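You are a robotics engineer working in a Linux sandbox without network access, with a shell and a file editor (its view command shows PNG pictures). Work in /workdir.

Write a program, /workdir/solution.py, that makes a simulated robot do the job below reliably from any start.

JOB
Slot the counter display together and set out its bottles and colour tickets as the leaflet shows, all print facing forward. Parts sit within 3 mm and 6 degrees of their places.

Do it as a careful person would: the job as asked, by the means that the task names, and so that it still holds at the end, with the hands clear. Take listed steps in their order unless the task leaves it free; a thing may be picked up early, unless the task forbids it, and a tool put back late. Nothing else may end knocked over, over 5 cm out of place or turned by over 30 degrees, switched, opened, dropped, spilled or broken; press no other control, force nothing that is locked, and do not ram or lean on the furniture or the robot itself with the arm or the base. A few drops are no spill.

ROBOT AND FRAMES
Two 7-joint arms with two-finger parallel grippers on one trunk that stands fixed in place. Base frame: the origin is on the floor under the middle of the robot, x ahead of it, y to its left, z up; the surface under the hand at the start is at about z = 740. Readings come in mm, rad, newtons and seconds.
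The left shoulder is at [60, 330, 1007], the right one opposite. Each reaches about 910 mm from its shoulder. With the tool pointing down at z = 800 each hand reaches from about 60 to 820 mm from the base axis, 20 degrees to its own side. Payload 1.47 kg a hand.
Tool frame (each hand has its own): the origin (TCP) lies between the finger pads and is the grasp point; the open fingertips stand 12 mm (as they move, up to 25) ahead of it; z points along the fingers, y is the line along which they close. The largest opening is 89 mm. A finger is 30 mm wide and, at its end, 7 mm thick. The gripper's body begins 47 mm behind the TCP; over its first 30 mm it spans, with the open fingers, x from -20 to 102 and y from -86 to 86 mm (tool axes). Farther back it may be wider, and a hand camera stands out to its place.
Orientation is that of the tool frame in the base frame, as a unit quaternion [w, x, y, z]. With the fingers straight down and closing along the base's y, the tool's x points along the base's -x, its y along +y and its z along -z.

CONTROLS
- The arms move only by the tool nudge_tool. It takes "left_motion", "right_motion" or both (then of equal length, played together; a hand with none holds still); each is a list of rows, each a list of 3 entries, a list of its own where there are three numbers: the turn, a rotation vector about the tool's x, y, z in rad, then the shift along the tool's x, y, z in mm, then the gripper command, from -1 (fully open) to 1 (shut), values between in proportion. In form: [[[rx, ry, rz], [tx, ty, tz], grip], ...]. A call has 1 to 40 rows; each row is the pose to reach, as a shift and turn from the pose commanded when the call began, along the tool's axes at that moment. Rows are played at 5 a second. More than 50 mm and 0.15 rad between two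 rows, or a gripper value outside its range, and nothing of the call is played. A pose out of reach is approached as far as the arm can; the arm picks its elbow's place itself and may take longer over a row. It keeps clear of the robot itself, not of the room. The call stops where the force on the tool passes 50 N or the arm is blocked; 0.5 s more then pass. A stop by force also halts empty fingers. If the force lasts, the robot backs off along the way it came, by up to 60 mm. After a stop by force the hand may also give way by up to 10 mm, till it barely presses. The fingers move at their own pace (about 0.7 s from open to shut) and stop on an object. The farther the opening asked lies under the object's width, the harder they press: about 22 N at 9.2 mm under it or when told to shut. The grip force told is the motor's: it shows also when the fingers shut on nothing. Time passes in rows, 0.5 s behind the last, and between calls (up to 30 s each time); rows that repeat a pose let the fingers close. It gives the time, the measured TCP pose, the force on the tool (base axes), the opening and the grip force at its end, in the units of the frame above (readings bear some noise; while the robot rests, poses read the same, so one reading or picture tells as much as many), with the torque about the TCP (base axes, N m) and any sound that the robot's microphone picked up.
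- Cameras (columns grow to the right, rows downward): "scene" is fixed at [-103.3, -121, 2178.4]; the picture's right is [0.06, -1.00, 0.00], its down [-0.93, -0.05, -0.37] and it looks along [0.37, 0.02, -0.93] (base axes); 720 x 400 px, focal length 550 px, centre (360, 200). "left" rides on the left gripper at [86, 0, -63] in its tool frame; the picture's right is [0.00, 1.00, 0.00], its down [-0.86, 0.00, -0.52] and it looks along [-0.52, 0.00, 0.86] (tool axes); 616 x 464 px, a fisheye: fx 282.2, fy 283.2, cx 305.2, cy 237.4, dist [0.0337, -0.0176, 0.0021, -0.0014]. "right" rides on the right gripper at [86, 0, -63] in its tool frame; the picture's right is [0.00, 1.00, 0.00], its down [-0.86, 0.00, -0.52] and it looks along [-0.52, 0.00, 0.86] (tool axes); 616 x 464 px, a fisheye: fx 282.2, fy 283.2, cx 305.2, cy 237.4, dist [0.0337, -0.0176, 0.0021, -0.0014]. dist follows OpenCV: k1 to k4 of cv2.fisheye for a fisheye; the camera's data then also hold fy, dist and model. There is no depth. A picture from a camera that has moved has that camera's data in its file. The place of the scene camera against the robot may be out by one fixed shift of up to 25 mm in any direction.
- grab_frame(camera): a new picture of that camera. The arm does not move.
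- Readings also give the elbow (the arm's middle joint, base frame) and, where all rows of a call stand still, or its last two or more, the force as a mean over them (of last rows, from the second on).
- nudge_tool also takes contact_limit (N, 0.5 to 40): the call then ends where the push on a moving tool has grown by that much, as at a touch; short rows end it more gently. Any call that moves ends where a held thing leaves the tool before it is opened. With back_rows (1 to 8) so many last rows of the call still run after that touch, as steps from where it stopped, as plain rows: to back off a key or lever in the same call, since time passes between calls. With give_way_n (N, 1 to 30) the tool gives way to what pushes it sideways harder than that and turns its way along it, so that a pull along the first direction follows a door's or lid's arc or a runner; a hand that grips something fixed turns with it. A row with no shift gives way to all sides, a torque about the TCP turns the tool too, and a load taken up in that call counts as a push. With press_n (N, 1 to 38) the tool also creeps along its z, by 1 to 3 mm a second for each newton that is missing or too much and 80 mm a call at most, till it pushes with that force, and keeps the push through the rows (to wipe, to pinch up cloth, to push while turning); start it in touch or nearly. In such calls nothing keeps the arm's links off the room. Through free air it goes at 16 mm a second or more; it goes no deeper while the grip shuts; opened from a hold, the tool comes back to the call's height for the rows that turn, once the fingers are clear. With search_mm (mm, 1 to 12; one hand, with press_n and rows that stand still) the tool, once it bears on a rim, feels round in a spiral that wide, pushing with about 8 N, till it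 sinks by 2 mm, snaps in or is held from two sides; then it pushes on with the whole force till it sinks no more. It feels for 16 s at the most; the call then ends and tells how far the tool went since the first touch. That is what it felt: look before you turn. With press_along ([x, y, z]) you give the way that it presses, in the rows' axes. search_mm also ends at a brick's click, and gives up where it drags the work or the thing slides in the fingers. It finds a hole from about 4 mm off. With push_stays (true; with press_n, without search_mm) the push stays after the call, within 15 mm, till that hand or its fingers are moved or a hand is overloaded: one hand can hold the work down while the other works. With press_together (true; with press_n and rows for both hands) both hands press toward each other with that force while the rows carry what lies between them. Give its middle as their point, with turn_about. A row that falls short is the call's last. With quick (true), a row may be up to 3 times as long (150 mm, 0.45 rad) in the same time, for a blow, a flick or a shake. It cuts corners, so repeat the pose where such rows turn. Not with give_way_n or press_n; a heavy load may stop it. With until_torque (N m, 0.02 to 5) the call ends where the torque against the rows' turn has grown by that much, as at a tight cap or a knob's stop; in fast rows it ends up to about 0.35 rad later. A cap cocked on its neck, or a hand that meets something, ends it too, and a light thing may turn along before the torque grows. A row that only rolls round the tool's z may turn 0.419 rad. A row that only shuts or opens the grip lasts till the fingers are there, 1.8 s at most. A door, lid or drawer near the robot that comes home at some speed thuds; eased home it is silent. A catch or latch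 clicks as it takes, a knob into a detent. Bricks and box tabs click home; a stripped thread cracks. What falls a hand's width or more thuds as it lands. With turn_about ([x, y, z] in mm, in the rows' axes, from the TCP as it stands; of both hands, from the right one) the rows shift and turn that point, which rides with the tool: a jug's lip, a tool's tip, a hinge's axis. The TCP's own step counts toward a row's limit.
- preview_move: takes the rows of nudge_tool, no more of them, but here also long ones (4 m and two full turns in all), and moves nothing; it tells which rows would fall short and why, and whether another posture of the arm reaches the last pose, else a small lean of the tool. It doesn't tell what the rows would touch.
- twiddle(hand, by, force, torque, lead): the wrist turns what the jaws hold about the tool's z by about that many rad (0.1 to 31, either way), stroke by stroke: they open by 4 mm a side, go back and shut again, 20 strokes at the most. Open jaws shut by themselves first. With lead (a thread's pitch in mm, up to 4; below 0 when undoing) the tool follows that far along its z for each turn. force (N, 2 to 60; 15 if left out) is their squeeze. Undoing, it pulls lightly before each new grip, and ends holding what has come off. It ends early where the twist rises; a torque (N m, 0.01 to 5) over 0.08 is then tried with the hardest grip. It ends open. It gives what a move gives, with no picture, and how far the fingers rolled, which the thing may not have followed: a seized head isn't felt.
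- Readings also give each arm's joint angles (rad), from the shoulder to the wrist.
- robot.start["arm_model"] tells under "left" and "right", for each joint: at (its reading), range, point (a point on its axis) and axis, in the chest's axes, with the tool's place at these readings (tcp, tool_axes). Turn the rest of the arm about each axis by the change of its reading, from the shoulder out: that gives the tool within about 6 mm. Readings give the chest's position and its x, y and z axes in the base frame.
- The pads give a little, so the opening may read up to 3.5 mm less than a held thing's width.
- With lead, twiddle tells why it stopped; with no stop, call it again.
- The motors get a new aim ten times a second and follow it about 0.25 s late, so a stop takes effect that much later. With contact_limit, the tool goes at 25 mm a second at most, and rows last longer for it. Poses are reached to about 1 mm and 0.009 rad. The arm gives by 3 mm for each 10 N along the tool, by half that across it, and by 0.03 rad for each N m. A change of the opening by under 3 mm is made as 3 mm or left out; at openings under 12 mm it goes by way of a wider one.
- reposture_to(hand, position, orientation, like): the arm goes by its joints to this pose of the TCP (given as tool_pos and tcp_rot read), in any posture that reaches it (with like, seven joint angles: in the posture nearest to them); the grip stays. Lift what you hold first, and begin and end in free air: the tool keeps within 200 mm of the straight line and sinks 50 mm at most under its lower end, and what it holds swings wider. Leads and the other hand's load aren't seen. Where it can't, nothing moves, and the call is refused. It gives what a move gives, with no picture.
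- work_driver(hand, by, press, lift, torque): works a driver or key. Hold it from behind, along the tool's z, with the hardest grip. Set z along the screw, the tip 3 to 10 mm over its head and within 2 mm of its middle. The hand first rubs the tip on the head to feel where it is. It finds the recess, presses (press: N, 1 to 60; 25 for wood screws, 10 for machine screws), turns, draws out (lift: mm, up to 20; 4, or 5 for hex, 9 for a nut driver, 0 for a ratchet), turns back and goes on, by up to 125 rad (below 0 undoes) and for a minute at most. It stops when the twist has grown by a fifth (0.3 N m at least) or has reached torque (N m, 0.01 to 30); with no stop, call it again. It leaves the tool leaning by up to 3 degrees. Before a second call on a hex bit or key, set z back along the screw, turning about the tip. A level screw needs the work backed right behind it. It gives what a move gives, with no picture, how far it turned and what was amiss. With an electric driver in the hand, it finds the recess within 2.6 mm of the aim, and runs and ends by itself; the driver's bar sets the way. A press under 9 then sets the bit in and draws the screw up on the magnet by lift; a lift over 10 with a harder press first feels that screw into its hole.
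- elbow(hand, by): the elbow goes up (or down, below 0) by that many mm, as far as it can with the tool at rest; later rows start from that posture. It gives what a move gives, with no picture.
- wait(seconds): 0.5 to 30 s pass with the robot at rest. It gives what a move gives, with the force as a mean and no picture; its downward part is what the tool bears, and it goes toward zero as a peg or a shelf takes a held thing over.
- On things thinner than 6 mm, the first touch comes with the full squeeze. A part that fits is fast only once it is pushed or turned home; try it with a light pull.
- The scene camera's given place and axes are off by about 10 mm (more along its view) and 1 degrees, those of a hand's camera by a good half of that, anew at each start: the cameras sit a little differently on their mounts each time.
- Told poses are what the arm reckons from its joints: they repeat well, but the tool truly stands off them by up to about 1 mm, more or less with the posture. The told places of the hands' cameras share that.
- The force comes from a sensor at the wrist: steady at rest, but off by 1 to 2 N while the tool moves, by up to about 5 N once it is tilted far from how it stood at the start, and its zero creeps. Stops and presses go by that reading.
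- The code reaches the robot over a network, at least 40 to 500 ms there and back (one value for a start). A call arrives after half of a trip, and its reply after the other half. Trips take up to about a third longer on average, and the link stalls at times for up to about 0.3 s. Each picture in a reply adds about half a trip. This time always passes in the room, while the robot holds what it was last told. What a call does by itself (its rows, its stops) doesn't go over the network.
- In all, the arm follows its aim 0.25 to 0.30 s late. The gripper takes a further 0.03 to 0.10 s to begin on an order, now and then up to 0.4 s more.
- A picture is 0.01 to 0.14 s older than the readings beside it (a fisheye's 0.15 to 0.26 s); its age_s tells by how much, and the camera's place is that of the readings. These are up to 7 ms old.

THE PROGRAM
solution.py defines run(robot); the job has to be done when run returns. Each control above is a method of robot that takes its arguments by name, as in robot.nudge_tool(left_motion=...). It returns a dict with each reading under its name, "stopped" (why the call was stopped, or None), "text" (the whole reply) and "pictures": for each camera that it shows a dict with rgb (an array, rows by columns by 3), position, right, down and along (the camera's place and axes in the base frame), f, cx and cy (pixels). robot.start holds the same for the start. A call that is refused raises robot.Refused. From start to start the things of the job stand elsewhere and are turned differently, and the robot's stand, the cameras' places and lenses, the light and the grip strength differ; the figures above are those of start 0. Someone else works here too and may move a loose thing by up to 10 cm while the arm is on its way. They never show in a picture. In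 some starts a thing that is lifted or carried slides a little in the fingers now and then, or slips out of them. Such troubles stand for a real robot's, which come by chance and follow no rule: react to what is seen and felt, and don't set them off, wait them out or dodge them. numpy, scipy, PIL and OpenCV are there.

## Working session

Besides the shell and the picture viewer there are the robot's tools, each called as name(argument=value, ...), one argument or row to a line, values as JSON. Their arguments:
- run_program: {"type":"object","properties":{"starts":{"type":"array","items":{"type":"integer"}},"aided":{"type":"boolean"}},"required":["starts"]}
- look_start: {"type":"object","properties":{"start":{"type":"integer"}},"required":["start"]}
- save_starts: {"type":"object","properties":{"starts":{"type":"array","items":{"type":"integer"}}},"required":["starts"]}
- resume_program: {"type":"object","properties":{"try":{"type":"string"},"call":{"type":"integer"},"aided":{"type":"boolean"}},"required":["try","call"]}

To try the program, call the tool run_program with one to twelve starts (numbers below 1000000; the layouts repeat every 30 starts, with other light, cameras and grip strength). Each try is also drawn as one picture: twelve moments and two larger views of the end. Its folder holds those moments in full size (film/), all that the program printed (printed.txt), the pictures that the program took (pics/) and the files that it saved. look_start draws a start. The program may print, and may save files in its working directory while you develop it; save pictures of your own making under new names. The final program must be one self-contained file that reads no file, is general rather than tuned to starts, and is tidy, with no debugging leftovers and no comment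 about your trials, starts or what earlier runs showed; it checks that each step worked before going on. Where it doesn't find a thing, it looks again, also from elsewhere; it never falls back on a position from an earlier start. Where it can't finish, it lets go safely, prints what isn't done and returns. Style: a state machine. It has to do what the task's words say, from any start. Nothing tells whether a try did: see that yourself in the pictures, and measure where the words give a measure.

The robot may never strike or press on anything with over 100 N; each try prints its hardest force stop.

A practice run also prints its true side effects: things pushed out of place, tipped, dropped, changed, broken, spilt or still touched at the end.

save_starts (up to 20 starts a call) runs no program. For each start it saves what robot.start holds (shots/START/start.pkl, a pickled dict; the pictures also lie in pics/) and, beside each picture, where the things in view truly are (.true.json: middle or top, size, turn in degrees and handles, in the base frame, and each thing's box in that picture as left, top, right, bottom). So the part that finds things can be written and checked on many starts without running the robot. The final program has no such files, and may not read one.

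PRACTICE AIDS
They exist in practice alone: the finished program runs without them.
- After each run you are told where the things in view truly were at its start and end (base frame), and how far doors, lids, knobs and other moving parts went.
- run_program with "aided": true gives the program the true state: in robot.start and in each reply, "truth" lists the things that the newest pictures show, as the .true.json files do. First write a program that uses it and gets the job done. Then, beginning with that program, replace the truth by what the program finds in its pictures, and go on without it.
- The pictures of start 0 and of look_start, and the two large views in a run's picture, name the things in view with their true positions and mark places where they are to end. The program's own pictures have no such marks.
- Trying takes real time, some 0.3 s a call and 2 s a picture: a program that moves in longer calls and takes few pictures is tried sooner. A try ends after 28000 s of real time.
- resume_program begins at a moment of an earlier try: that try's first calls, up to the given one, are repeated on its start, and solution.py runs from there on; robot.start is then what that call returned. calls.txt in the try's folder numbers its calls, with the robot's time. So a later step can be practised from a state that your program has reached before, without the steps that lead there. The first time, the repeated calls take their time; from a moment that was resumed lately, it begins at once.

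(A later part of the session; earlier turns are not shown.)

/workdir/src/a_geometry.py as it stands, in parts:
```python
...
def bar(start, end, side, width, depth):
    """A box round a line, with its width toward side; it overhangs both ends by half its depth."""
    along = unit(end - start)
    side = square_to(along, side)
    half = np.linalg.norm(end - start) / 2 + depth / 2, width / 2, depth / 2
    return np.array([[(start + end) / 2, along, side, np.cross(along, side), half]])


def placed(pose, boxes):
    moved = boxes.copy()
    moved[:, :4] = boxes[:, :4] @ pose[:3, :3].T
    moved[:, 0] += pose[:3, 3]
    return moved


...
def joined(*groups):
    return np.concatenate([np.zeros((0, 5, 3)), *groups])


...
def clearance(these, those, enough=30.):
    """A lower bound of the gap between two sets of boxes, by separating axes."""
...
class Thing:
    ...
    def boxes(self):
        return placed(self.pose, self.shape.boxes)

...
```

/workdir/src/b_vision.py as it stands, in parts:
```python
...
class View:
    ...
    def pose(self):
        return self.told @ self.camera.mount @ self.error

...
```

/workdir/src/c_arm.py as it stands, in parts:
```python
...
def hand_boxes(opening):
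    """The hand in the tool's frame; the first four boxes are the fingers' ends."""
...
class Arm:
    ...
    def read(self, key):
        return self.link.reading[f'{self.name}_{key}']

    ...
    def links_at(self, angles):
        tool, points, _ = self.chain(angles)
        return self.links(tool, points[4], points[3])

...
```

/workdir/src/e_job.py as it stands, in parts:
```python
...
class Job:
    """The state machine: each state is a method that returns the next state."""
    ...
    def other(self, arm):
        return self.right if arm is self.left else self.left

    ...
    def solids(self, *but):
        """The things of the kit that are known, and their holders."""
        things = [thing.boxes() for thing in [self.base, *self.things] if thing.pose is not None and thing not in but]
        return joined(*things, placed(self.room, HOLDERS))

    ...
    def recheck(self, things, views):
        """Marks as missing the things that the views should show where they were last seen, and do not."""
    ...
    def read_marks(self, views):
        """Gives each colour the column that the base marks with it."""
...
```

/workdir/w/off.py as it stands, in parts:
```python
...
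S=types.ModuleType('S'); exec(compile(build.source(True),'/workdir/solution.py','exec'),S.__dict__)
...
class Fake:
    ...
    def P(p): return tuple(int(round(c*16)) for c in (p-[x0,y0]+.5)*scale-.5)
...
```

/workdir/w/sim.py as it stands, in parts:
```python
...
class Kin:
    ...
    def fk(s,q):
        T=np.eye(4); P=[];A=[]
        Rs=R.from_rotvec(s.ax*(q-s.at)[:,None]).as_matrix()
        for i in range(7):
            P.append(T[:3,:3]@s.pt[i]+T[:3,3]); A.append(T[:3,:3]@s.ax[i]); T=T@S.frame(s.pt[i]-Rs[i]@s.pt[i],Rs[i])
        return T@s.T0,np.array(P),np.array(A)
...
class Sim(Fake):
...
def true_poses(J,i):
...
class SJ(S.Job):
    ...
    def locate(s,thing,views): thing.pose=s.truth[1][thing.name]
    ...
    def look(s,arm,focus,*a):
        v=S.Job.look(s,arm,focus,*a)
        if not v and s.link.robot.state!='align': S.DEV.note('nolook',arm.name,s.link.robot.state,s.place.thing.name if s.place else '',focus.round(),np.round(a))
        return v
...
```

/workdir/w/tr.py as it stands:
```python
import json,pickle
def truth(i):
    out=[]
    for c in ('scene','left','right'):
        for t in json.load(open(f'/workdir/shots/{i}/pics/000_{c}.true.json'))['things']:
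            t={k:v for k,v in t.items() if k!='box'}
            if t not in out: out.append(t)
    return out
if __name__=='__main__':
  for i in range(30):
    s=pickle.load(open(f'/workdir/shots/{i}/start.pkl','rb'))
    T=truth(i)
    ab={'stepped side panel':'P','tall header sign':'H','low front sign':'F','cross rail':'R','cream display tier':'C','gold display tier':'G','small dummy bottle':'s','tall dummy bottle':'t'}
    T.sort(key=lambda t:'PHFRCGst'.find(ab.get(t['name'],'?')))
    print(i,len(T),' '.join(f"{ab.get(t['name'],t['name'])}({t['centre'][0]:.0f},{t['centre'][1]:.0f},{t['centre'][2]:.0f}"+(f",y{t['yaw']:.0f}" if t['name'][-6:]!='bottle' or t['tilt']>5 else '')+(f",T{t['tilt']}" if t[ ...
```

```bash
cd /workdir; cat src/dev.py src/build.py src/resume.py; cat w/sim.py w/all.sh; cat w/bench.py w/b1.py; cat w/off.py w/lg.sh
```

```text
import pickle, time
class Dev:
    def __init__(s):
        s.f=None; s.n=0; s.clock=0; s.calls=0; s.truth=[]; s.k=0; s.t0=time.time(); s.job=None; s.save=True; s.snaps={}
    def note(s,*a):
        if s.f is None: s.f=open('log.txt','w'); s.c=open('calls.log','w')
        print(f'{s.clock:4.0f} #{s.calls}',*[str(x).replace('np.float64','') for x in a],file=s.f,flush=True)
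    def call(s,control,args,r):
        s.calls+=1; s.clock=r.get('clock',s.clock)
        if s.f is None: s.note('begin')
        if r.get('truth') is not None and control=='grab_frame': s.truth=r['truth'] if not isinstance(r['truth'],dict) else r['truth'].get('things',[])
        if control=='grab_frame':
            s.n+=1; s.last_pic=r['pictures'][args['camera']]
            return
        h=args.get('hand') or ('left' if 'left_motion' in args else 'right')
        if control!='wait': print(s.calls,s.clock,control,h,len(args.get(h+'_motion',[])),args.get('contact_limit'),r[h+'_tool_pos'],r[h+'_joint angles'],r[h+'_elbow'],'F',r[h+'_wrist_force'],r[h+'_ft_torque'],r[h+'_opening'],r['stopped'],file=s.c,flush=True)
        if r['stopped'] and 'as much as was asked' not in r['stopped']: s.note('STOP',r['stopped'][:100])
        for line in r['text'].split('\n'):
            if 'sound' in line or 'thud' in line or 'click' in line: s.note('SOUND',line)
    def state(s,job,state):
        s.job=job
        if s.save and job.room is not None: s.snapshot(job,state)
        if state.__name__ in('approach','search','recover','back_off','survey','review','stop','put_back'): s.note('==',state.__name__,job.place.thing.name if job.place else '','real',round(time.time()-s.t0))
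    def snapshot(s,job,state):
        p,g=job.place,job.grasp
        d=dict(state=state.__name__,n=s.n,k=s.k,calls=s.calls,things={t.name:{k:v for k,v in vars(t).items() if k!='shape'} for t in [job.base,*job.things]},tries=[q.tries for q in job.places],
               arms=[dict({k:v for k,v in vars(a).items() if k not in('link','camera','load','model','chest','shoulder')},load=a.load and a.load.name,camera=vars(a.camera)) for a in job.arms],
               place=None if p is None else job.places.index(p) if p in job.places else dict(vars(p),thing=p.thing.name,takers=()),
               grasp=g and dict(vars(g),arm=g.arm.name),job={k:v for k,v in vars(job).items() if isinstance(v,(int,float,bool,np.ndarray))})
        s.snaps[s.calls]=d
        with open('states.pkl','ab') as f: pickle.dump(d,f)
    def restore(s,job,d):
        by={t.name:t for t in [job.base,*job.things]}
        for n,v in d['things'].items(): vars(by[n]).update(v)
        for q,n in zip(job.places,d['tries']): q.tries=n
        for a,v in zip(job.arms,d['arms']):
            v=dict(v); vars(a.camera).update(v.pop('camera')); v.pop('rest',0); v['load']=by.get(v['load']); vars(a).update(v)
        p=d['place']
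        if isinstance(p,int): job.place=job.places[p]
        elif p: job.place=Place(by[p['thing']],p['seat'],p['stages'],final=False); vars(job.place).update(dict(p,thing=by[p['thing']]))
        if d['grasp']: job.grasp=Grasp.__new__(Grasp); vars(job.grasp).update(dict(d['grasp'],arm=getattr(job,d['grasp']['arm'])))
        vars(job).update(d['job']); job.room=d['job'].get('room',job.base.pose); s.calls=d['calls']; return getattr(job,d['state'])
    def views(s,views):
        for k,v in enumerate(views): v.index=s.n-len(views)+k+1
    def true(s,thing):
        key={'panel':'panel','bottle':thing.name.split()[0]+' dummy','tier':thing.colour,'ticket':'ticket'}.get(thing.kind) or thing.name.split()[-1 if 'rail' in thing.name else 0]
        c=carried(thing.pose,(0,0,thing.shape.height/2)); T=[t for t in s.truth if key in t['name']]
        if not T: return ''
        t=min(T,key=lambda t:np.linalg.norm(c-t['centre'])); return f"err {(c-t['centre']).round(1)} tilt {t['tilt']}"
    def where(s,job,thing):
        if thing.pose is None: return 'None'
        k=inverse(job.base.pose)@thing.pose
        return f"{k[:3,3].round(1)} r{np.degrees(unscrew(k)[3:]).round(1)} {s.true(thing)}"
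    def found(s,job,thing,shares): s.note('found',thing.name,[float(x) for x in shares],s.where(job,thing))
    def dump(s,job,tag,views,things,extra=None):
        if not s.save: return
        s.k+=1
        d=dict(views=[dict(index=v.index,told=v.told,mount=v.camera.mount,balance=v.camera.balance,error=v.error,robot=v.robot_boxes,hand='left' if v.camera is job.left.camera else 'right') for v in views],
               poses={t.name:t.pose for t in [job.base,*job.things]},things=[t.name for t in things],extra=extra,reading={k:v for k,v in job.link.reading.items() if k not in('pictures','truth','text')})
        pickle.dump(d,open(f'f{s.k:03d}_{tag}.pkl','wb'))
    def calibrated(s,job,share,close,wide):
        s.note('cal',round(share,2),len(close),len(wide),job.base.pose[:3,3].round(2),(unscrew(job.base.pose)[3:]*1e3).round(1),*[(unscrew(a.camera.mount)*[1,1,1,1e3,1e3,1e3]).round(1) for a in job.arms],'view err',np.array([unscrew(v.error)*[1,1,1,1e3,1e3,1e3] for v in close+wide]).std(0).round(2))
        s.dump(job,'survey',close+wide,[job.base]+[t for t in job.things if t.pose is not None])
    def fitted(s,job,tag,views,things,share,before):
        t=things[0]; s.dump(job,tag,views,things,before)
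        d=unscrew(inverse(before)@t.pose)
        s.note(f'f{s.k}',tag,len(views),round(share,2),'moved',d[:3].round(1),np.degrees(d[3:]).round(1),s.where(job,t) if tag!='held' else s.true(t),*[f'{o.name[0]}:{np.degrees(unscrew(o.pose)[3]):.1f}' for o in things[1:] if o.kind=='panel'])
    def plan(s,job,g,goal,grasps):
        t=job.place.thing; s.note('plan',t.name,grasps.index(g),round(g.cost,1),g.arm.name,g.grip[:3,3].round(),round(heading(g.taking(t))),round(heading(g.giving(goal))),'lean',round(apart(attitude(heading(g.grip)),g.grip)[1]),g.tilt)
    def review(s,job,views):
        s.dump(job,'review',views,[t for t in job.things if t.pose is not None]); out=[]
        for t in job.things:
            if t.pose is not None:
                p=t.pose; h,c=fit(views,{t:LOOSE/2},job.solids,(4,2.5,2))[t]; out.append(f"{t.name}:{h/max(c,1):.2f}/{c}/{job.place_of(t).misfit(job.base)[0]:.1f}"); t.pose=p
        s.note(f'review f{s.k}',*out)
    def lowered(s,job,height,offset,met):
        arm=job.grasp.arm; d=unscrew(inverse(job.target)@job.place.thing.pose)
        if met or height<0: s.note('  low',round(height,1),offset.round(1),'MET' if met else '',job.stand().round(1),(d[3:]*1e3).round())
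    def finish(s,job):
        s.note('END',[t.name for t in job.things if not t.done],'troubles',job.troubles,'pics',s.n,'real',round(time.time()-s.t0))
DEV=Dev(); np.set_printoptions(suppress=True,linewidth=250)
RESUME=None
def resumed(robot):
    import base64,zlib
    d=pickle.loads(zlib.decompress(base64.b64decode(RESUME)))
    robot.start.setdefault('arm_model',d['arm_model']); robot.start['pictures']={h:{'rgb':np.random.randint(150,170,(40,40,3))} for h in('left','right')}
    job=Job(robot); first=DEV.restore(job,d); return job,first
import sys,glob,os
D=os.path.dirname(os.path.abspath(__file__))
def source(dev=True):
    parts=[open(f).read() for f in sorted(glob.glob(D+'/[a-z]_*.py'))]
    if dev: return ''.join(parts)+open(D+'/dev.py').read()
    return ''.join(l for l in ''.join(parts).splitlines(True) if not l.rstrip().endswith('#DEV'))
if __name__=='__main__':
    s=source('final' not in sys.argv); compile(s,'s','exec'); open(D+'/../solution.py','w').write(s); print(s.count('\n'),'lines')
"""python src/resume.py RUNDIR [CALL [extra.py]] : list states, or write a solution that resumes at that call"""
import sys,pickle,zlib,base64,os
sys.path.insert(0,os.path.dirname(__file__)); import build
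def states(run):
    out=[]
    with open(run+'/states.pkl','rb') as f:
        while True:
            try: out.append(pickle.load(f))
            except EOFError: return out
if __name__=='__main__':
    S=states(sys.argv[1])
    if len(sys.argv)==2:
        print(' '.join(f"{d['calls']}:{d['state']}"+(f"[{d['place'] if isinstance(d['place'],int) else 'tmp'}]" if d['state']=='approach' else '') for d in S)); sys.exit()
    d=[d for d in S if d['calls']==int(sys.argv[2])][0]; print(d['state'])
    d['arm_model']=pickle.load(open('/workdir/shots/0/start.pkl','rb'))['arm_model']
    s=build.source(True)+f"RESUME={base64.b64encode(zlib.compress(pickle.dumps(d)))!r}\ndef run(robot):\n    job,first=resumed(robot); job.run(first)\n"
    if len(sys.argv)>3: s+=open(sys.argv[3]).read()
    open('/workdir/solution.py','w').write(s)
"""kinematic stand-in: python sim.py layouts..  (planner + routes on truth, no vision)"""
from off import *
import time,itertools
from tr import truth
from scipy.spatial.transform import Rotation as R
class Kin:
    def __init__(s,m,chest):
        s.at=np.array(m['at']); s.range=np.array(m['range']); s.pt=np.array(m['point'])+chest; s.ax=S.unit(np.array(m['axis']))
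        s.T0=S.screw(S.unscrew(S.frame(np.array(m['tcp'])+chest,np.array(m['tool_axes']).T))); s.q=s.at.copy(); s.cmd=s.T0.copy(); s.open=88.8
    def fk(s,q):
        T=np.eye(4); P=[];A=[]
        Rs=R.from_rotvec(s.ax*(q-s.at)[:,None]).as_matrix()
        for i in range(7):
            P.append(T[:3,:3]@s.pt[i]+T[:3,3]); A.append(T[:3,:3]@s.ax[i]); T=T@S.frame(s.pt[i]-Rs[i]@s.pt[i],Rs[i])
        return T@s.T0,np.array(P),np.array(A)
    def step(s,goal,n=4):
        for _ in range(n):
            T,P,A=s.fk(s.q); e=np.r_[(goal[:3,3]-T[:3,3])/300,R.from_matrix(goal[:3,:3]@T[:3,:3].T).as_rotvec()]
            if np.linalg.norm(e)<3e-4: break
            J=np.vstack([np.cross(A,T[:3,3]-P).T/300,A.T]); dq=J.T@np.linalg.solve(J@J.T+1e-5*np.eye(6),e)
            s.q=np.clip(s.q+dq*min(1,.25/abs(dq).max()),s.range[:,0],s.range[:,1])
class Sim(Fake):
    def __init__(s,i):
        Fake.__init__(s,i); c=np.array(s.start['chest position']); s.k={h:Kin(s.start['arm_model'][h],c) for h in('left','right')}; s.clock=0; s.J=None; s.worst={}; s.maxsw=0
    def reply(s,stopped=None):
        r={'stopped':stopped,'text':'','clock':s.clock,'chest position':s.start['chest position']}
        for h,k in s.k.items():
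            T,P,A=k.fk(k.q); x,y,z,w=R.from_matrix(T[:3,:3]).as_quat()
            r.update({h+'_tool_pos':T[:3,3].round(1).tolist(),h+'_tcp_rot':[w,x,y,z],h+'_joint angles':k.q.round(3).tolist(),h+'_elbow':P[3].round().tolist(),h+'_opening':k.open,h+'_wrist_force':[0,0,0],h+'_ft_torque':[0,0,0]})
        return r
    def check(s,h):
        J=s.J; k=s.k[h]; T,P,A=k.fk(k.q); arm=getattr(J,h)
        if J.base.pose is None: return
        real=S.joined(S.bar(P[6]-100*T[:3,2],P[4],A[5],140,92),S.bar(P[4],P[3],A[3],125,95),S.bar(P[3],P[0],A[1],130,110))
        o=s.k['left' if h=='right' else 'right']; T2,P2,A2=o.fk(o.q)
        oth=S.joined(S.placed(T2,S.hand_boxes(o.open)),S.bar(P2[6]-100*T2[:3,2],P2[4],A2[5],140,92),S.bar(P2[4],P2[3],A2[3],125,95),S.bar(P2[3],P2[0],A2[1],130,110))
        hand=S.placed(T,S.hand_boxes(k.open))
        for name,g in (('wall',S.clearance(S.joined(real,hand),S.placed(J.base.pose,S.joined(S.WALL,S.LEAFLET)))),('link',S.clearance(real,J.solids(arm.load))),('arms',S.clearance(S.joined(real,hand),oth)),('limit',100*min((k.q-k.range[:,0]).min(),(k.range[:,1]-k.q).min()))):
            if g<s.worst.get(name,(30,))[0]: s.worst[name]=(round(float(g)),h,J.place.thing.name if J.place else '',s.state)
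        s.maxsw=max(s.maxsw,np.linalg.norm(arm.joints(T)[2]-P[3]))
    def nudge_tool(s,left_motion=None,right_motion=None,**o):
        h='left' if left_motion else 'right'; rows=left_motion or right_motion; k=s.k[h]; prev=np.zeros(6); J=s.J; stop=None; base=k.cmd
        assert len(rows)<=40
        for n,(r,t,g) in enumerate(rows):
            x=np.r_[t,r]; d=S.apart(S.screw(prev),S.screw(x)); prev=x
            if d[0]>50 or np.radians(d[1])>.15: raise s.Refused(f'row too long {d}')
        for n,(r,t,g) in enumerate(rows):
            k.cmd=S.screw(S.unscrew(base@S.screw(np.r_[t,r]))); arm=getattr(J,h)
            if arm.load and s.state=='insert':
                low=(k.cmd@S.inverse(arm.grip))[2,3]-J.target[2,3]
                if low<0: k.cmd=S.raised(k.cmd,-low); stop='as much as was asked'
            k.step(k.cmd); s.clock+=.2; want=(1-g)/2*89
            k.open=max(want,J.grasp.width) if want<1 else want
            if n%2==0 or n==len(rows)-1: s.check(h)
            if stop: break
        k.cmd=k.fk(k.q)[0]; s.clock+=.7
        return s.reply(stop)
    def elbow(s,hand,by):
        k=s.k[hand]
        for _ in range(30):
            T,P,A=k.fk(k.q); J=np.vstack([np.cross(A,T[:3,3]-P).T/300,A.T]); n=np.linalg.svd(J)[2][-1]
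            g=np.cross(A[:3],P[3]-P[:3])[:,2]@n[:3]
            if abs(g)<8: break
            q=k.q+n*np.sign(g)*.06
            if (q<k.range[:,0]+.03).any() or (q>k.range[:,1]-.03).any(): break
            k.q=q; k.step(k.cmd)
        s.check(hand); s.clock+=1.5; s.elbows=getattr(s,'elbows',0)+1; return s.reply()
    def wait(s,seconds): s.clock+=seconds; return s.reply()
    def preview_move(s,**a): return s.reply()
    def reposture_to(s,hand,position,orientation,like):
        k=s.k[hand]; w,x,y,z=orientation; k.cmd=S.frame(position,R.from_quat([x,y,z,w]).as_matrix()); q0=k.q; k.q=np.array(like); k.step(k.cmd,60); q1=k.q; s.clock+=2
        if abs(q1-like).max()>.05: print('   like off',np.round(like,2),q1.round(2))
        if s.J.base.pose is not None:
            s.elbows=getattr(s,'elbows',0)+1; k.q=(q0+q1)/2; d=S.apart(k.fk(k.q)[0],k.cmd); s.wander=max(getattr(s,'wander',(0,0)),(round(d[0]),round(d[1]))); s.check(hand); k.q=q1
        return s.reply()
def true_poses(J,i):
    T=truth(i); rng=np.random.default_rng(i); by=lambda n:[t for t in T if t['name']==n]
    P=sorted(by('stepped side panel'),key=lambda t:-t['centre'][1]); base=S.shift(P[0]['centre'][0]-20,P[0]['centre'][1]+170,766); out={}
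    def put(name,t,yaw=0,h=None):
        th=[x for x in J.things if x.name==name][0]; A=S.turn('z',yaw)
        if t['tilt']>45: A=S.turn('z',-90+(t['yaw']+90)%180-90)@S.turn('y',90)
        elif 'header' in name: A=S.turn('y',-t['tilt'])
        out[name]=S.shift(*t['centre'])@A@S.shift(0,0,-th.shape.height/2)
    put('left side panel',P[0]); put('right side panel',P[1])
    for n,t in zip(('middle rail','rear rail'),sorted(by('cross rail'),key=lambda t:t['centre'][0])): put(n,t)
    put('front sign',by('low front sign')[0]); put('header sign',by('tall header sign')[0])
    for c in('cream','gold'): t=by(c+' display tier')[0]; put(c+' tier',t,(t['yaw']+180)%180-90)
    for z in('tall','small'):
        for c,t in zip(rng.permutation(S.ORDER),by(z+' dummy bottle')):
            if t['tilt']>45: t=dict(t,yaw=t['yaw']+90)
            put(f'{z} {c} bottle',t)
    for c,h in zip(rng.permutation(S.ORDER),S.TICKET_HOLDERS): out[c+' ticket']=base@h
    return base,out
class SJ(S.Job):
    def snap(s,*arms): s.link.robot.clock+=1; return [None]*len(arms)
    def find_base(s):
        focus=np.array([580,50,766.]); assert s.look(s.left,focus,s.left.bearing(focus),62,420)
        s.base.pose=s.truth[0]; return s.survey
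    def locate(s,thing,views): thing.pose=s.truth[1][thing.name]
    def confirm(s,thing,views): return .9
    def measure_held(s,views):
        if len(views)<2 and s.link.robot.state=='align': S.DEV.note('NOVIEW',s.place.thing.name,len(views))
        return .9
    def best_fit(s,*a,**k): return .9
    def look(s,arm,focus,*a):
        v=S.Job.look(s,arm,focus,*a)
        if not v and s.link.robot.state!='align': S.DEV.note('nolook',arm.name,s.link.robot.state,s.place.thing.name if s.place else '',focus.round(),np.round(a))
        return v
    def review(s): return s.stop
S.fit=lambda views,doubts,*a,**k:{t:(.9,100) for t in doubts}
S.likeliest=lambda *a:[]
def run(i,verbose=False):
    rob=Sim(i); J=SJ(rob); rob.J=J; J.truth=true_poses(J,i); D=S.DEV; log=[]
    for n in('call','views','fitted','lowered','calibrated','found','finish','dump'): setattr(D,n,lambda *a,**k:None)
    def state(job,st): rob.state=st.__name__
    def note(*a):
        if a[0]=='plan' and rob.state=='choose': return
        if verbose or a[0] in('TROUBLE','nolook','NOVIEW') or (a[0]=='plan' and (not a[3] or a[3][0][0]>8)):
            l=' '.join(str(x) for x in a).replace('np.float64','')
            if a[0]=='TROUBLE': l+=f' [{rob.state}: {J.place.thing.name if J.place else ""}]'
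            if l not in log or verbose: log.append(l); print('  ',l,flush=True)
    D.state=state; D.note=note; S.print=lambda *a:None; t=time.time()
    J.run(J.raise_arms)
    print(f'L{i}',J.truth[0][:2,3],'undone',[t.name for t in J.things if not t.done][:3],'troubles',J.troubles,'clock',round(rob.clock),'cpu',round(time.time()-t),'sw',round(rob.maxsw),getattr(rob,'elbows',0),getattr(rob,'wander',0),{k:v for k,v in rob.worst.items() if v[0]<12},flush=True)
    return J
if __name__=='__main__':
    for i in sys.argv[1:]:
        if i!='v': run(int(i),'v' in sys.argv)
cd /workdir/w; export OMP_NUM_THREADS=1 OPENBLAS_NUM_THREADS=1
L="${@:-$(seq 0 29)}"
echo $L | tr ' ' '\n' | xargs -P2 -I{} sh -c 'timeout 400 python sim.py {} > /tmp/sim_{}.txt 2>&1'
for i in $L; do grep -v "plan .* ticket .*\[((\|plan gold.*((1[1-5]" /tmp/sim_$i.txt | cut -c1-330; done
"""python bench.py TAG runs... : redo fits offline against the truth in the logs"""
import sys,re,glob,pickle,numpy as np,off,time
from off import *
sys.path.insert(0,'/workdir/src'); import resume
def cases(run,tags):
    d=rd(run); St=resume.states(d)
    for l in open(d+'/log.txt'):
        m=re.match(r'\s*\d+ #\d+ f(\d+) (\w+) (\d) ([\d.]+) moved',l)
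        if not m or m.group(2) not in tags: continue
        k=int(m.group(1)); st=[s for s in St if s['k']<k][-1]
        J,V,T,D=load(run,k); keep={t:t.pose for t in [J.base,*J.things]}
        cams=[dict(vars(a.camera)) for a in J.arms]
        try: S.DEV.restore(J,st)
        except Exception as e: print('restore',e)
        for t,p in keep.items(): t.pose=p
        t=T[0]; e=re.search(r'err \[(.*?)\] tilt (\d+)',l); truth=None
        if e: 
            err=np.array(e.group(1).split(),float)
            if abs(err).max()<25 and t.kind!='ticket': truth=S.carried(t.pose,(0,0,t.shape.height/2))-err
        old=t.pose; t.pose=D['extra']
        if J.grasp is None or st['state']=='approach': pass
        yield dict(run=run,k=k,tag=m.group(2),state=st['state'],J=J,V=V,t=t,truth=truth,tilt=int(e.group(2)) if e else None,old=old,share=float(m.group(4)),before=D['extra'])
def err(c,pose):
    if c['truth'] is None: return None
    return S.carried(pose,(0,0,c['t'].shape.height/2))-c['truth']
def fmt(e): return '      -       ' if e is None else ' '.join(f'{x:4.1f}' for x in e)
from bench import *
rng=np.random.default_rng(0); R={}
for run in sys.argv[1:]:
    for c in cases(run,('hover',)):
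        J,V,t=c['J'],c['V'],c['t']; sh=J.confirm(t,V); e=err(c,t.pose); eo=err(c,c['old']); neg=[]
        for _ in range(2):
            a=rng.uniform(0,6.3); r=rng.uniform(35,100); t.pose=S.shift(r*np.cos(a),r*np.sin(a),0)@c['before']
            if t.kind in('bottle','tier') and S.clearance(t.boxes(),J.solids(t))>-1:
                s=J.confirm(t,V); neg.append(round(s,2)) if S.apart(t.pose,c['before'])[0]>15 else 0
        key=t.kind+(' '+t.colour if t.kind in('bottle','ticket','tier') else '')
        R.setdefault(key,[]).append((c['share'],sh,0 if e is None else abs(e).max(),0 if eo is None else abs(eo).max(),max(neg,default=0)))
        if sh<.45 or e is not None and abs(e).max()>2 or max(neg,default=0)>.35: print(run,c['k'],t.name,c['share'],round(sh,2),fmt(eo),'|',fmt(e),neg)
for k,v in sorted(R.items()):
    v=np.array(v); print(f'{k:14s} n{len(v):2d} old {v[:,0].min():.2f}/{v[:,0].mean():.2f} new {v[:,1].min():.2f}/{v[:,1].mean():.2f} err old {v[:,3].mean():.1f}/{v[:,3].max():.1f} new {v[:,2].mean():.1f}/{v[:,2].max():.1f} neg {v[:,4].max():.2f}')
"""offline helpers: S = solution namespace; pics(run); load(run, fNNN); overlay"""
import sys,glob,json,pickle,os,types,numpy as np,cv2
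sys.path.insert(0,'/workdir/src'); import build
S=types.ModuleType('S'); exec(compile(build.source(True),'/workdir/solution.py','exec'),S.__dict__)
S.DEV.note=lambda *a: print(*a) if S.DEV.loud else None
S.DEV.loud=True; S.DEV.save=False
def rd(run):
    if os.path.isdir(str(run)): return run
    g=sorted(glob.glob(f'/workdir/runs/{run}*')) if '_' not in run else sorted(glob.glob('/workdir/runs/%s*start%s'%tuple(run.split('_'))))
    return g[0]
def pic(path):
    j=json.load(open(path[:-4]+'.json')); j=j.get('camera',j) if isinstance(j.get('camera'),dict) else j
    p={k:(np.array(v) if isinstance(v,list) else v) for k,v in j.items()}
    p['rgb']=cv2.imread(path)[...,::-1].copy(); p['hand']=path.split('_')[-1][:-4]; return p
def picfiles(run): return [None]+[f for f in sorted(glob.glob(rd(run)+'/pics/*.png'),key=lambda f:int(os.path.basename(f).split('_')[0])) if not os.path.basename(f).startswith('000')]
class Fake:
    class Refused(Exception): pass
    def __init__(s,i=0): s.start=pickle.load(open(f'/workdir/shots/{i}/start.pkl','rb'))
def job(i=0): return S.Job(Fake(i))
def load(run,k):
    d=pickle.load(open(glob.glob(rd(run)+f'/f{k:03d}_*.pkl')[0],'rb')); J=job(); F=picfiles(run); V=[]
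    J.link.reading={**J.link.reading,**d['reading']}
    for t in [J.base,*J.things]: t.pose=d['poses'][t.name]
    for v in d['views']:
        cam=getattr(J,v['hand']).camera; cam.mount=v['mount']; cam.balance=v['balance']
        p=pic(F[v['index']]); assert np.linalg.norm(p['position']-v['told'][:3,3])<.5,(p['position'],v['told'])
        w=S.View(p,cam,v['robot']); w.told=v['told']; w.error=v['error']; w.index=v['index']; w.raw=p['rgb']; V.append(w)
    J.room=J.base.pose; J.by={t.name:t for t in [J.base,*J.things]}
    return J,V,[J.by[n] for n in d['things']],d
def overlay(v,things,solids,scale=2,crop=None,reach=2,edges=True,raw=False):
    img=np.clip(v.rgb*215,0,255).astype(np.uint8) if not raw else v.raw
    x0=y0=0
    if crop is not None:
        x0,y0,x1,y1=[int(c) for c in crop]; pad=cv2.copyMakeBorder(img,400,400,400,400,0); img=pad[y0+400:y1+400,x0+400:x1+400]
    img=cv2.resize(img,None,fx=scale,fy=scale,interpolation=cv2.INTER_CUBIC)
    def P(p): return tuple(int(round(c*16)) for c in (p-[x0,y0]+.5)*scale-.5)
    for t in things:
        if t.pose is None: continue
        o=solids(t); w,pts,n=S.visible(v,t,o)
        if not len(w): continue
        _,local,_,seen,across,trust=S.trace(v,t,o,reach)
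        px=v.project(S.carried(t.pose,local)); good=abs(((seen-px)*across).sum(1))<1.1
        for p in v.project(pts):
            ok=len(px) and (np.linalg.norm(px[good]-p,axis=1)<.01).any()
            cv2.circle(img,P(p),int(16*(1 if scale<3 else 1.5)),(0,200,0) if ok else (255,0,0),-1,cv2.LINE_AA,4)
    return img
def focus(v,t,margin=25,size=None):
    p=v.project(S.carried(t.pose,t.shape.points.astype(float))); p=np.clip(p,0,[616,464]); c=(p.min(0)+p.max(0))/2; h=(size or (p.max(0)-p.min(0)).max()/2+margin)
    return [*(c-h),*(c+h)]
def upright(v,img):
    a=v.pose[:3,:3].T@[0,0,1]; b=v.pose[:3,:3].T@[1,0,0]
    d=a[:2] if np.hypot(*a[:2])>.35 else b[:2]
    k=int(round(np.degrees(np.arctan2(d[0],-d[1]))/90))%4
    return np.ascontiguousarray(np.rot90(img,k))
def sheet(imgs,path='/workdir/w/a.png',cols=2):
    h=max(i.shape[0] for i in imgs); w=max(i.shape[1] for i in imgs); cols=min(cols,len(imgs)); rows=-(-len(imgs)//cols)
    out=np.zeros((rows*h,cols*w,3),np.uint8)
    for k,i in enumerate(imgs): out[k//cols*h:k//cols*h+i.shape[0],k%cols*w:k%cols*w+i.shape[1]]=i
    cv2.imwrite(path,out[...,::-1])
if __name__=='__main__':
    # off.py run f1 f2 ... : zoomed overlays of the first thing in each dump
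    run=sys.argv[1]; imgs=[]; size=int(os.environ.get('SZ',520))
    for k in sys.argv[2:]:
        J,V,T,d=load(run,int(k))
        for v in V:
            if os.environ.get('FULL'): imgs.append(upright(v,overlay(v,T,J.solids,size/616))); continue
            c=focus(v,T[0]); imgs.append(upright(v,overlay(v,T,J.solids,size/(int(c[2])-int(c[0])),c)))
    sheet(imgs,cols=int(os.environ.get('COLS',3)))
#!/bin/bash
# brief log: only odd things
python3 - "$@" <<'P'
import sys,re,glob
run=sys.argv[1]; d=run if '/' in run else sorted(glob.glob('/workdir/runs/%s*start%s'%tuple(run.split('_'))))[0]
L=open(d+'/log.txt').read().split('\n'); cur=''; low=0; last=None; rep=0
def out(s):
    global last,rep
    k=re.sub(r'^\s*\d+ #\d+ ','',s)
    if k==last: rep+=1; return
    if rep: print(f'    (x{rep} more)'); rep=0
    last=k; print(s[:175])
for l in L:
    w=l.split()
    if len(w)<3: continue
    k=w[2]
    if k=='low':
        if 'MET' in l: low+=1
        continue
    if k=='==' :
        if low>4: out(f'     [{cur}: {low} contacts]')
        low=0
        if w[3]=='approach': cur=' '.join(w[4:-2])
        if w[3] in('search','put_back'): out(l)
        continue
    if k=='found':
        sh=[float(x) for x in re.search(r'\[(.*?)\]',l).group(1).split(',') if x.strip()] or [0]
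        e=re.search(r'err \[(.*?)\]',l)
        if max(sh)<.55 or (e and 'ticket' not in l and max(abs(float(x)) for x in e.group(1).split())>2.5): out(l)
    elif re.match(r'f\d+',k):
        e=re.search(r'err \[(.*?)\]',l); m=re.search(r'moved \[(.*?)\] \[(.*?)\]',l)
        mv=max(abs(float(x)) for x in m.group(1).split()); rt=max(abs(float(x)) for x in m.group(2).split())
        if float(w[5])<.4 or (e and 'ticket' not in cur and max(abs(float(x)) for x in e.group(1).split())>2.5) or mv>4 or rt>3: out(l.replace(' moved',' '+cur+' mv'))
    elif k=='misfit':
        if float(w[3])>2 or float(w[4])>2.5: out(l+' '+cur)
    elif k in('TROUBLE','STOP','END','SOUND','NOTE'): out(l)
P
```

```bash
cd /workdir/w; python - <<'P'
s=open('sim.py').read()
s=s.replace("""        if J.base.pose is None: return
        real=S.joined(S.bar(P[6]-100*T[:3,2],P[4],A[5],140,92),S.bar(P[4],P[3],A[3],125,95),S.bar(P[3],P[0],A[1],130,110))
        o=s.k['left' if h=='right' else 'right']; T2,P2,A2=o.fk(o.q)
        oth=S.joined(S.placed(T2,S.hand_boxes(o.open)),S.bar(P2[6]-100*T2[:3,2],P2[4],A2[5],140,92),S.bar(P2[4],P2[3],A2[3],125,95),S.bar(P2[3],P2[0],A2[1],130,110))
        hand=S.placed(T,S.hand_boxes(k.open))
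        for name,g in (('wall',S.clearance(S.joined(real,hand),S.placed(J.base.pose,S.joined(S.WALL,S.LEAFLET)))),('link',S.clearance(real,J.solids(arm.load))),""","""        real=arm.links_at(k.q)
        o=s.k['left' if h=='right' else 'right']; T2,P2,A2=o.fk(o.q)
        oth=S.joined(S.placed(T2,S.hand_boxes(o.open)),J.other(arm).links_at(o.q))
        hand=S.placed(T,S.hand_boxes(k.open))
        for name,g in (('wall',S.clearance(S.joined(real,hand),S.placed(J.truth[0],S.joined(S.WALL,S.LEAFLET)))),('link',S.clearance(real,J.solids(arm.load)) if J.room is not None else 30),""")
s=s.replace("""        if s.J.base.pose is not None:
            s.elbows""","""        if True:
            s.elbows""")
s=s.replace("s.base.pose=s.truth[0]; return s.survey","s.room=s.base.pose=s.truth[0]; return s.survey")
s=s.replace("def locate(s,thing,views): thing.pose","def recheck(s,*a): pass\n    def read_marks(s,*a): pass\n    def locate(s,thing,views,enough): thing.pose")
s=s.replace("""    def look(s,arm,focus,*a):
        v=S.Job.look(s,arm,focus,*a)""","""    def look(s,arm,focus,*a,**k):
        v=S.Job.look(s,arm,focus,*a,**k)""")
s=s.replace("{t:(.9,100) for t in doubts}","{t:(90,100) for t in doubts}")
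s=s.replace("""if verbose or a[0] in('TROUBLE','nolook','NOVIEW') or (a[0]=='plan' and (not a[3] or a[3][0][0]>8)):""","""if verbose or a[0] in('TROUBLE','nolook','NOVIEW','NOTE back off') or (a[0]=='plan' and (a[2]>0 or a[3]>(16 if 'gold' in a[1] or 'ticket' in a[1] else 9))):""")
open('sim.py','w').write(s)
P
cat > all.sh <<'E'
cd /workdir/w; export OMP_NUM_THREADS=1 OPENBLAS_NUM_THREADS=1
L="${@:-$(seq 0 29)}"
echo $L | tr ' ' '\n' | xargs -P2 -I{} sh -c 'timeout 500 python sim.py {} > /tmp/sim_{}.txt 2>&1'
for i in $L; do cat /tmp/sim_$i.txt | cut -c1-330; done
E
time bash all.sh 0 1
```

```text
L0 [532.  -5.] undone [] troubles 0 clock 1358 cpu 58 sw 148 46 (147, 90) {}
   plan header sign 0 19.7 left [  0.  96. 127.] 94 90 lean 72 4
   NOVIEW tall black bottle 1
L1 [682.  95.] undone [] troubles 0 clock 1383 cpu 63 sw 82 33 (82, 92) {}
real	1m3.224s
user	2m0.611s
sys	0m0.130s
```

```bash
cd /workdir/w; sed -i 's/        s.maxsw=max(s.maxsw,np.linalg.norm(arm.joints(T)\[2\]-P\[3\]))/        if J.room is not None: s.maxsw=max(s.maxsw,np.linalg.norm(arm.joints(T)[2]-P[3]))/; s/s.wander=max(getattr(s,.wander.,(0,0)),(round(d\[0\]),round(d\[1\])));/s.wander=max(getattr(s,"wander",(0,0)),(round(d[0]),round(d[1]))) if s.J.room is not None else (0,0);/' sim.py; (bash all.sh > /tmp/all.txt 2>&1 &) ; sleep 570; cat /tmp/sim_*.txt | grep -c '^L'
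```

```text
21
```

```bash
sleep 420; cat /tmp/all.txt
```

```text
L0 [532.  -5.] undone [] troubles 0 clock 1358 cpu 59 sw 65 46 (10, 1) {}
   plan header sign 0 19.7 left [  0.  96. 127.] 94 90 lean 72 4
   NOVIEW tall black bottle 1
L1 [682.  95.] undone [] troubles 0 clock 1383 cpu 63 sw 62 33 (5, 1) {}
   plan header sign 0 15.0 left [  0.  96. 127.] 90 90 lean 72 0
L2 [682.  -5.] undone [] troubles 0 clock 1232 cpu 52 sw 53 26 (12, 1) {}
   plan cream tier 0 9.4 left [-16.  26.  30.] 89 -90 lean 0 6
L3 [632. 145.] undone [] troubles 0 clock 1401 cpu 62 sw 86 26 (10, 1) {}
L4 [532.  95.] undone [] troubles 0 clock 1436 cpu 60 sw 56 63 (7, 1) {}
   plan header sign 0 19.8 left [  0.  96. 127.] 94 90 lean 72 4
L5 [682.  95.] undone [] troubles 0 clock 1367 cpu 64 sw 73 24 (11, 2) {'wall': (9, 'right', '', 'raise_arms')}
L6 [582. 145.] undone [] troubles 0 clock 1501 cpu 62 sw 99 39 (6, 1) {'limit': (8, 'left', 'black ticket', 'carry')}
L7 [482.  95.] undone [] troubles 0 clock 1495 cpu 60 sw 75 74 (9, 1) {'arms': (9, 'left', 'middle rail', 'release')}
   plan right side panel 0 10.5 left [-12.   0.  87.] 180 180 lean 40 0
L8 [632. 145.] undone [] troubles 0 clock 1488 cpu 75 sw 68 31 (12, 1) {'wall': (-16, 'right', '', 'raise_arms'), 'arms': (-30, 'left', 'small blue bottle', 'take'), 'limit': (11, 'left', 'amber ticket', 'insert')}
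L9 [482. -55.] undone [] troubles 0 clock 1488 cpu 59 sw 59 84 (7, 1) {}
L10 [632. 145.] undone [] troubles 0 clock 1347 cpu 59 sw 52 22 (10, 1) {}
L11 [532. 145.] undone [] troubles 0 clock 1565 cpu 66 sw 55 53 (10, 1) {'wall': (-4, 'right', '', 'raise_arms')}
L12 [532.  -5.] undone [] troubles 0 clock 1340 cpu 56 sw 65 48 (10, 1) {}
L13 [632.  45.] undone [] troubles 0 clock 1269 cpu 54 sw 64 32 (8, 1) {}
L14 [582.  45.] undone [] troubles 0 clock 1426 cpu 57 sw 62 51 (7, 1) {}
L15 [582.  95.] undone [] troubles 0 clock 1406 cpu 57 sw 66 48 (9, 1) {}
   plan header sign 0 15.1 left [  0.  96. 127.] 90 90 lean 72 0
L16 [682.  -5.] undone [] troubles 0 clock 1192 cpu 51 sw 54 17 (5, 1) {}
L17 [532.  95.] undone [] troubles 0 clock 1409 cpu 58 sw 59 57 (9, 1) {}
L18 [632. 145.] undone [] troubles 0 clock 1387 cpu 59 sw 53 20 (10, 1) {}
L19 [532.  45.] undone [] troubles 0 clock 1495 cpu 67 sw 54 56 (13, 2) {}
L20 [582.  -5.] undone [] troubles 0 clock 1328 cpu 54 sw 62 48 (6, 1) {}
L21 [632.  95.] undone [] troubles 0 clock 1447 cpu 68 sw 215 47 (26, 3) {}
L22 [582.  -5.] undone [] troubles 0 clock 1349 cpu 56 sw 55 36 (6, 1) {}
   plan header sign 0 19.7 left [  0.  96. 127.] 94 90 lean 72 4
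L23 [682.  95.] undone [] troubles 0 clock 1296 cpu 58 sw 62 25 (12, 1) {'wall': (0, 'right', '', 'raise_arms')}
L24 [532.  -5.] undone [] troubles 0 clock 1417 cpu 58 sw 69 55 (11, 1) {}
L25 [582.  45.] undone [] troubles 0 clock 1493 cpu 65 sw 64 57 (9, 1) {}
L26 [582. 145.] undone [] troubles 0 clock 1441 cpu 59 sw 140 28 (6, 1) {}
   plan right side panel 0 14.3 right [10.  0. 71.] 0 0 lean 0 0
L27 [532.  45.] undone [] troubles 0 clock 1382 cpu 54 sw 63 45 (15, 2) {'limit': (1, 'right', 'right side panel', 'take')}
   plan header sign 0 15.0 left [  0.  96. 127.] 90 90 lean 72 0
L28 [682.  -5.] undone [] troubles 0 clock 1253 cpu 48 sw 58 22 (10, 1) {}
L29 [482. -55.] undone [] troubles 0 clock 1526 cpu 51 sw 64 87 (7, 1) {}
```

```bash
cd /workdir/w; cat > t3.py <<'E'
from sim import *
for i in range(30):
    rob=Sim(i); J=SJ(rob); rob.J=J; J.truth=true_poses(J,i); W=S.placed(J.truth[0],S.WALL); a=J.right; k=rob.k['right']
    g0=S.clearance(a.boxes(),W,200); L=a.links_at(k.q)
    print(i,J.truth[0][1,3],round(g0),[round(S.clearance(b[None],W,200)) for b in L],np.round(k.q,2),a.read('elbow'),a.pose[:3,3]) if g0<70 else 0
E
python t3.py; head -5 ../runs/016_start8/calls.log | cut -c1-250
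```

```text
1 95.0 41 [200, 121, 100, 41] [ 1.33 -0.32 -1.    2.09 -0.29  1.25 -2.69] [87.0, -405.1, 1293.8] [ 477.8 -238.2 1008.3]
2 -5.0 70 [200, 136, 112, 70] [ 1.34 -0.66 -0.77  2.16 -0.44  1.49 -2.42] [61.0, -484.0, 1262.1] [ 401.  -230.5 1058.9]
5 95.0 6 [200, 85, 58, 6] [-1.2   0.5   1.6   1.86 -0.52  1.34 -2.61] [160.0, -441.0, 1263.9] [ 544.6 -256.9 1002.8]
6 145.0 55 [200, 121, 105, 56] [ 0.79 -0.26 -0.13  2.03 -0.03  1.38 -2.47] [47.1, -353.1, 1303.1] [ 381.4  -87.7 1066.5]
7 95.0 16 [200, 87, 61, 16] [ 1.43 -0.47 -0.86  2.14 -0.36  1.33 -2.43] [85.0, -436.9, 1283.9] [ 426.1 -179.8 1026.3]
8 145.0 13 [200, 82, 63, 14] [ 1.46 -0.3  -0.9   2.12 -0.25  1.23 -2.48] [94.8, -389.9, 1297.0] [ 439.9 -143.2 1004.7]
11 145.0 -5 [200, 61, 40, -5] [ 1.05 -0.44 -0.39  2.11 -0.16  1.44 -2.42] [37.1, -410.0, 1293.1] [ 365.8 -139.7 1079. ]
13 45.0 64 [200, 146, 124, 64] [ 1.36 -0.4  -1.1   2.13 -0.38  1.23 -2.72] [85.8, -431.0, 1285.9] [ 483.5 -283.7  992.2]
15 95.0 45 [200, 112, 92, 45] [ 1.02 -0.44 -0.36  2.07 -0.15  1.49 -2.44] [34.0, -409.0, 1293.1] [ 364.  -143.8 1095.6]
17 95.0 35 [200, 105, 82, 35] [ 1.44 -0.4  -0.89  2.14 -0.32  1.28 -2.45] [90.0, -417.0, 1289.8] [ 433.2 -164.1 1015.5]
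19 45.0 29 [200, 99, 73, 29] [ 1.64 -0.6  -1.14  2.12 -0.55  1.34 -2.42] [117.9, -473.9, 1261.1] [ 464.5 -225.1 1000.6]
21 95.0 51 [200, 118, 99, 51] [ 1.46 -0.34 -0.92  2.18 -0.29  1.19 -2.47] [94.0, -401.8, 1294.0] [ 435.7 -154.9  989.4]
23 95.0 -2 [200, 68, 42, -2] [ 1.42 -0.54 -0.84  2.12 -0.4   1.41 -2.42] [81.1, -455.0, 1275.8] [ 419.9 -195.1 1046.4]
25 45.0 61 [200, 131, 107, 61] [ 1.42 -0.48 -0.88  2.19 -0.38  1.29 -2.43] [84.0, -441.1, 1281.9] [ 424.6 -184.1 1011.2]
27 45.0 34 [200, 102, 77, 34] [ 1.39 -0.6  -0.82  2.16 -0.43  1.43 -2.41] [72.9, -469.8, 1270.0] [ 411.8 -211.2 1044.7]
1 1.1 nudge_tool left 2 None [414.8, 204.4, 1116.7] [0.702, -0.351, -0.284, 1.946, -0.099, 1.529, -2.707] [29.1, 376.0, 1299.9] F [0.0, -0.3, 0.2] [0.03, -0.01, -0.01] 30.0 None
2 3.0 nudge_tool right 6 None [439.6, -143.6, 1117.0] [1.445, -0.284, -0.831, 1.796, -0.209, 1.538, -2.503] [92.1, -383.0, 1298.1] F [0.2, -0.1, 0.2] [0.03, 0.03, 0.0] 30.0 None
3 6.9 reposture_to left 0 None [325.3, 330.1, 1117.4] [-0.003, -0.7, 0.002, 2.206, 0.002, 1.63, -0.002] [-88.1, 329.0, 1264.9] F [0.2, -0.3, 0.3] [0.03, 0.02, -0.01] 30.0 None
4 10.5 reposture_to right 0 None [325.1, -330.1, 1117.2] [0.0, -0.698, -0.003, 2.206, 0.002, 1.632, 0.003] [-88.1, -329.9, 1265.1] F [0.0, 0.4, 0.3] [-0.06, 0.01, 0.0] 30.0 None
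5 15.0 nudge_tool left 17 None [326.5, 330.2, 1377.0] [-0.002, -0.061, 0.002, 0.719, 0.0, 2.452, 0.0] [94.1, 329.9, 1302.9] F [0.5, -0.6, -0.1] [0.09, 0.06, 0.0] 30.0 None
```

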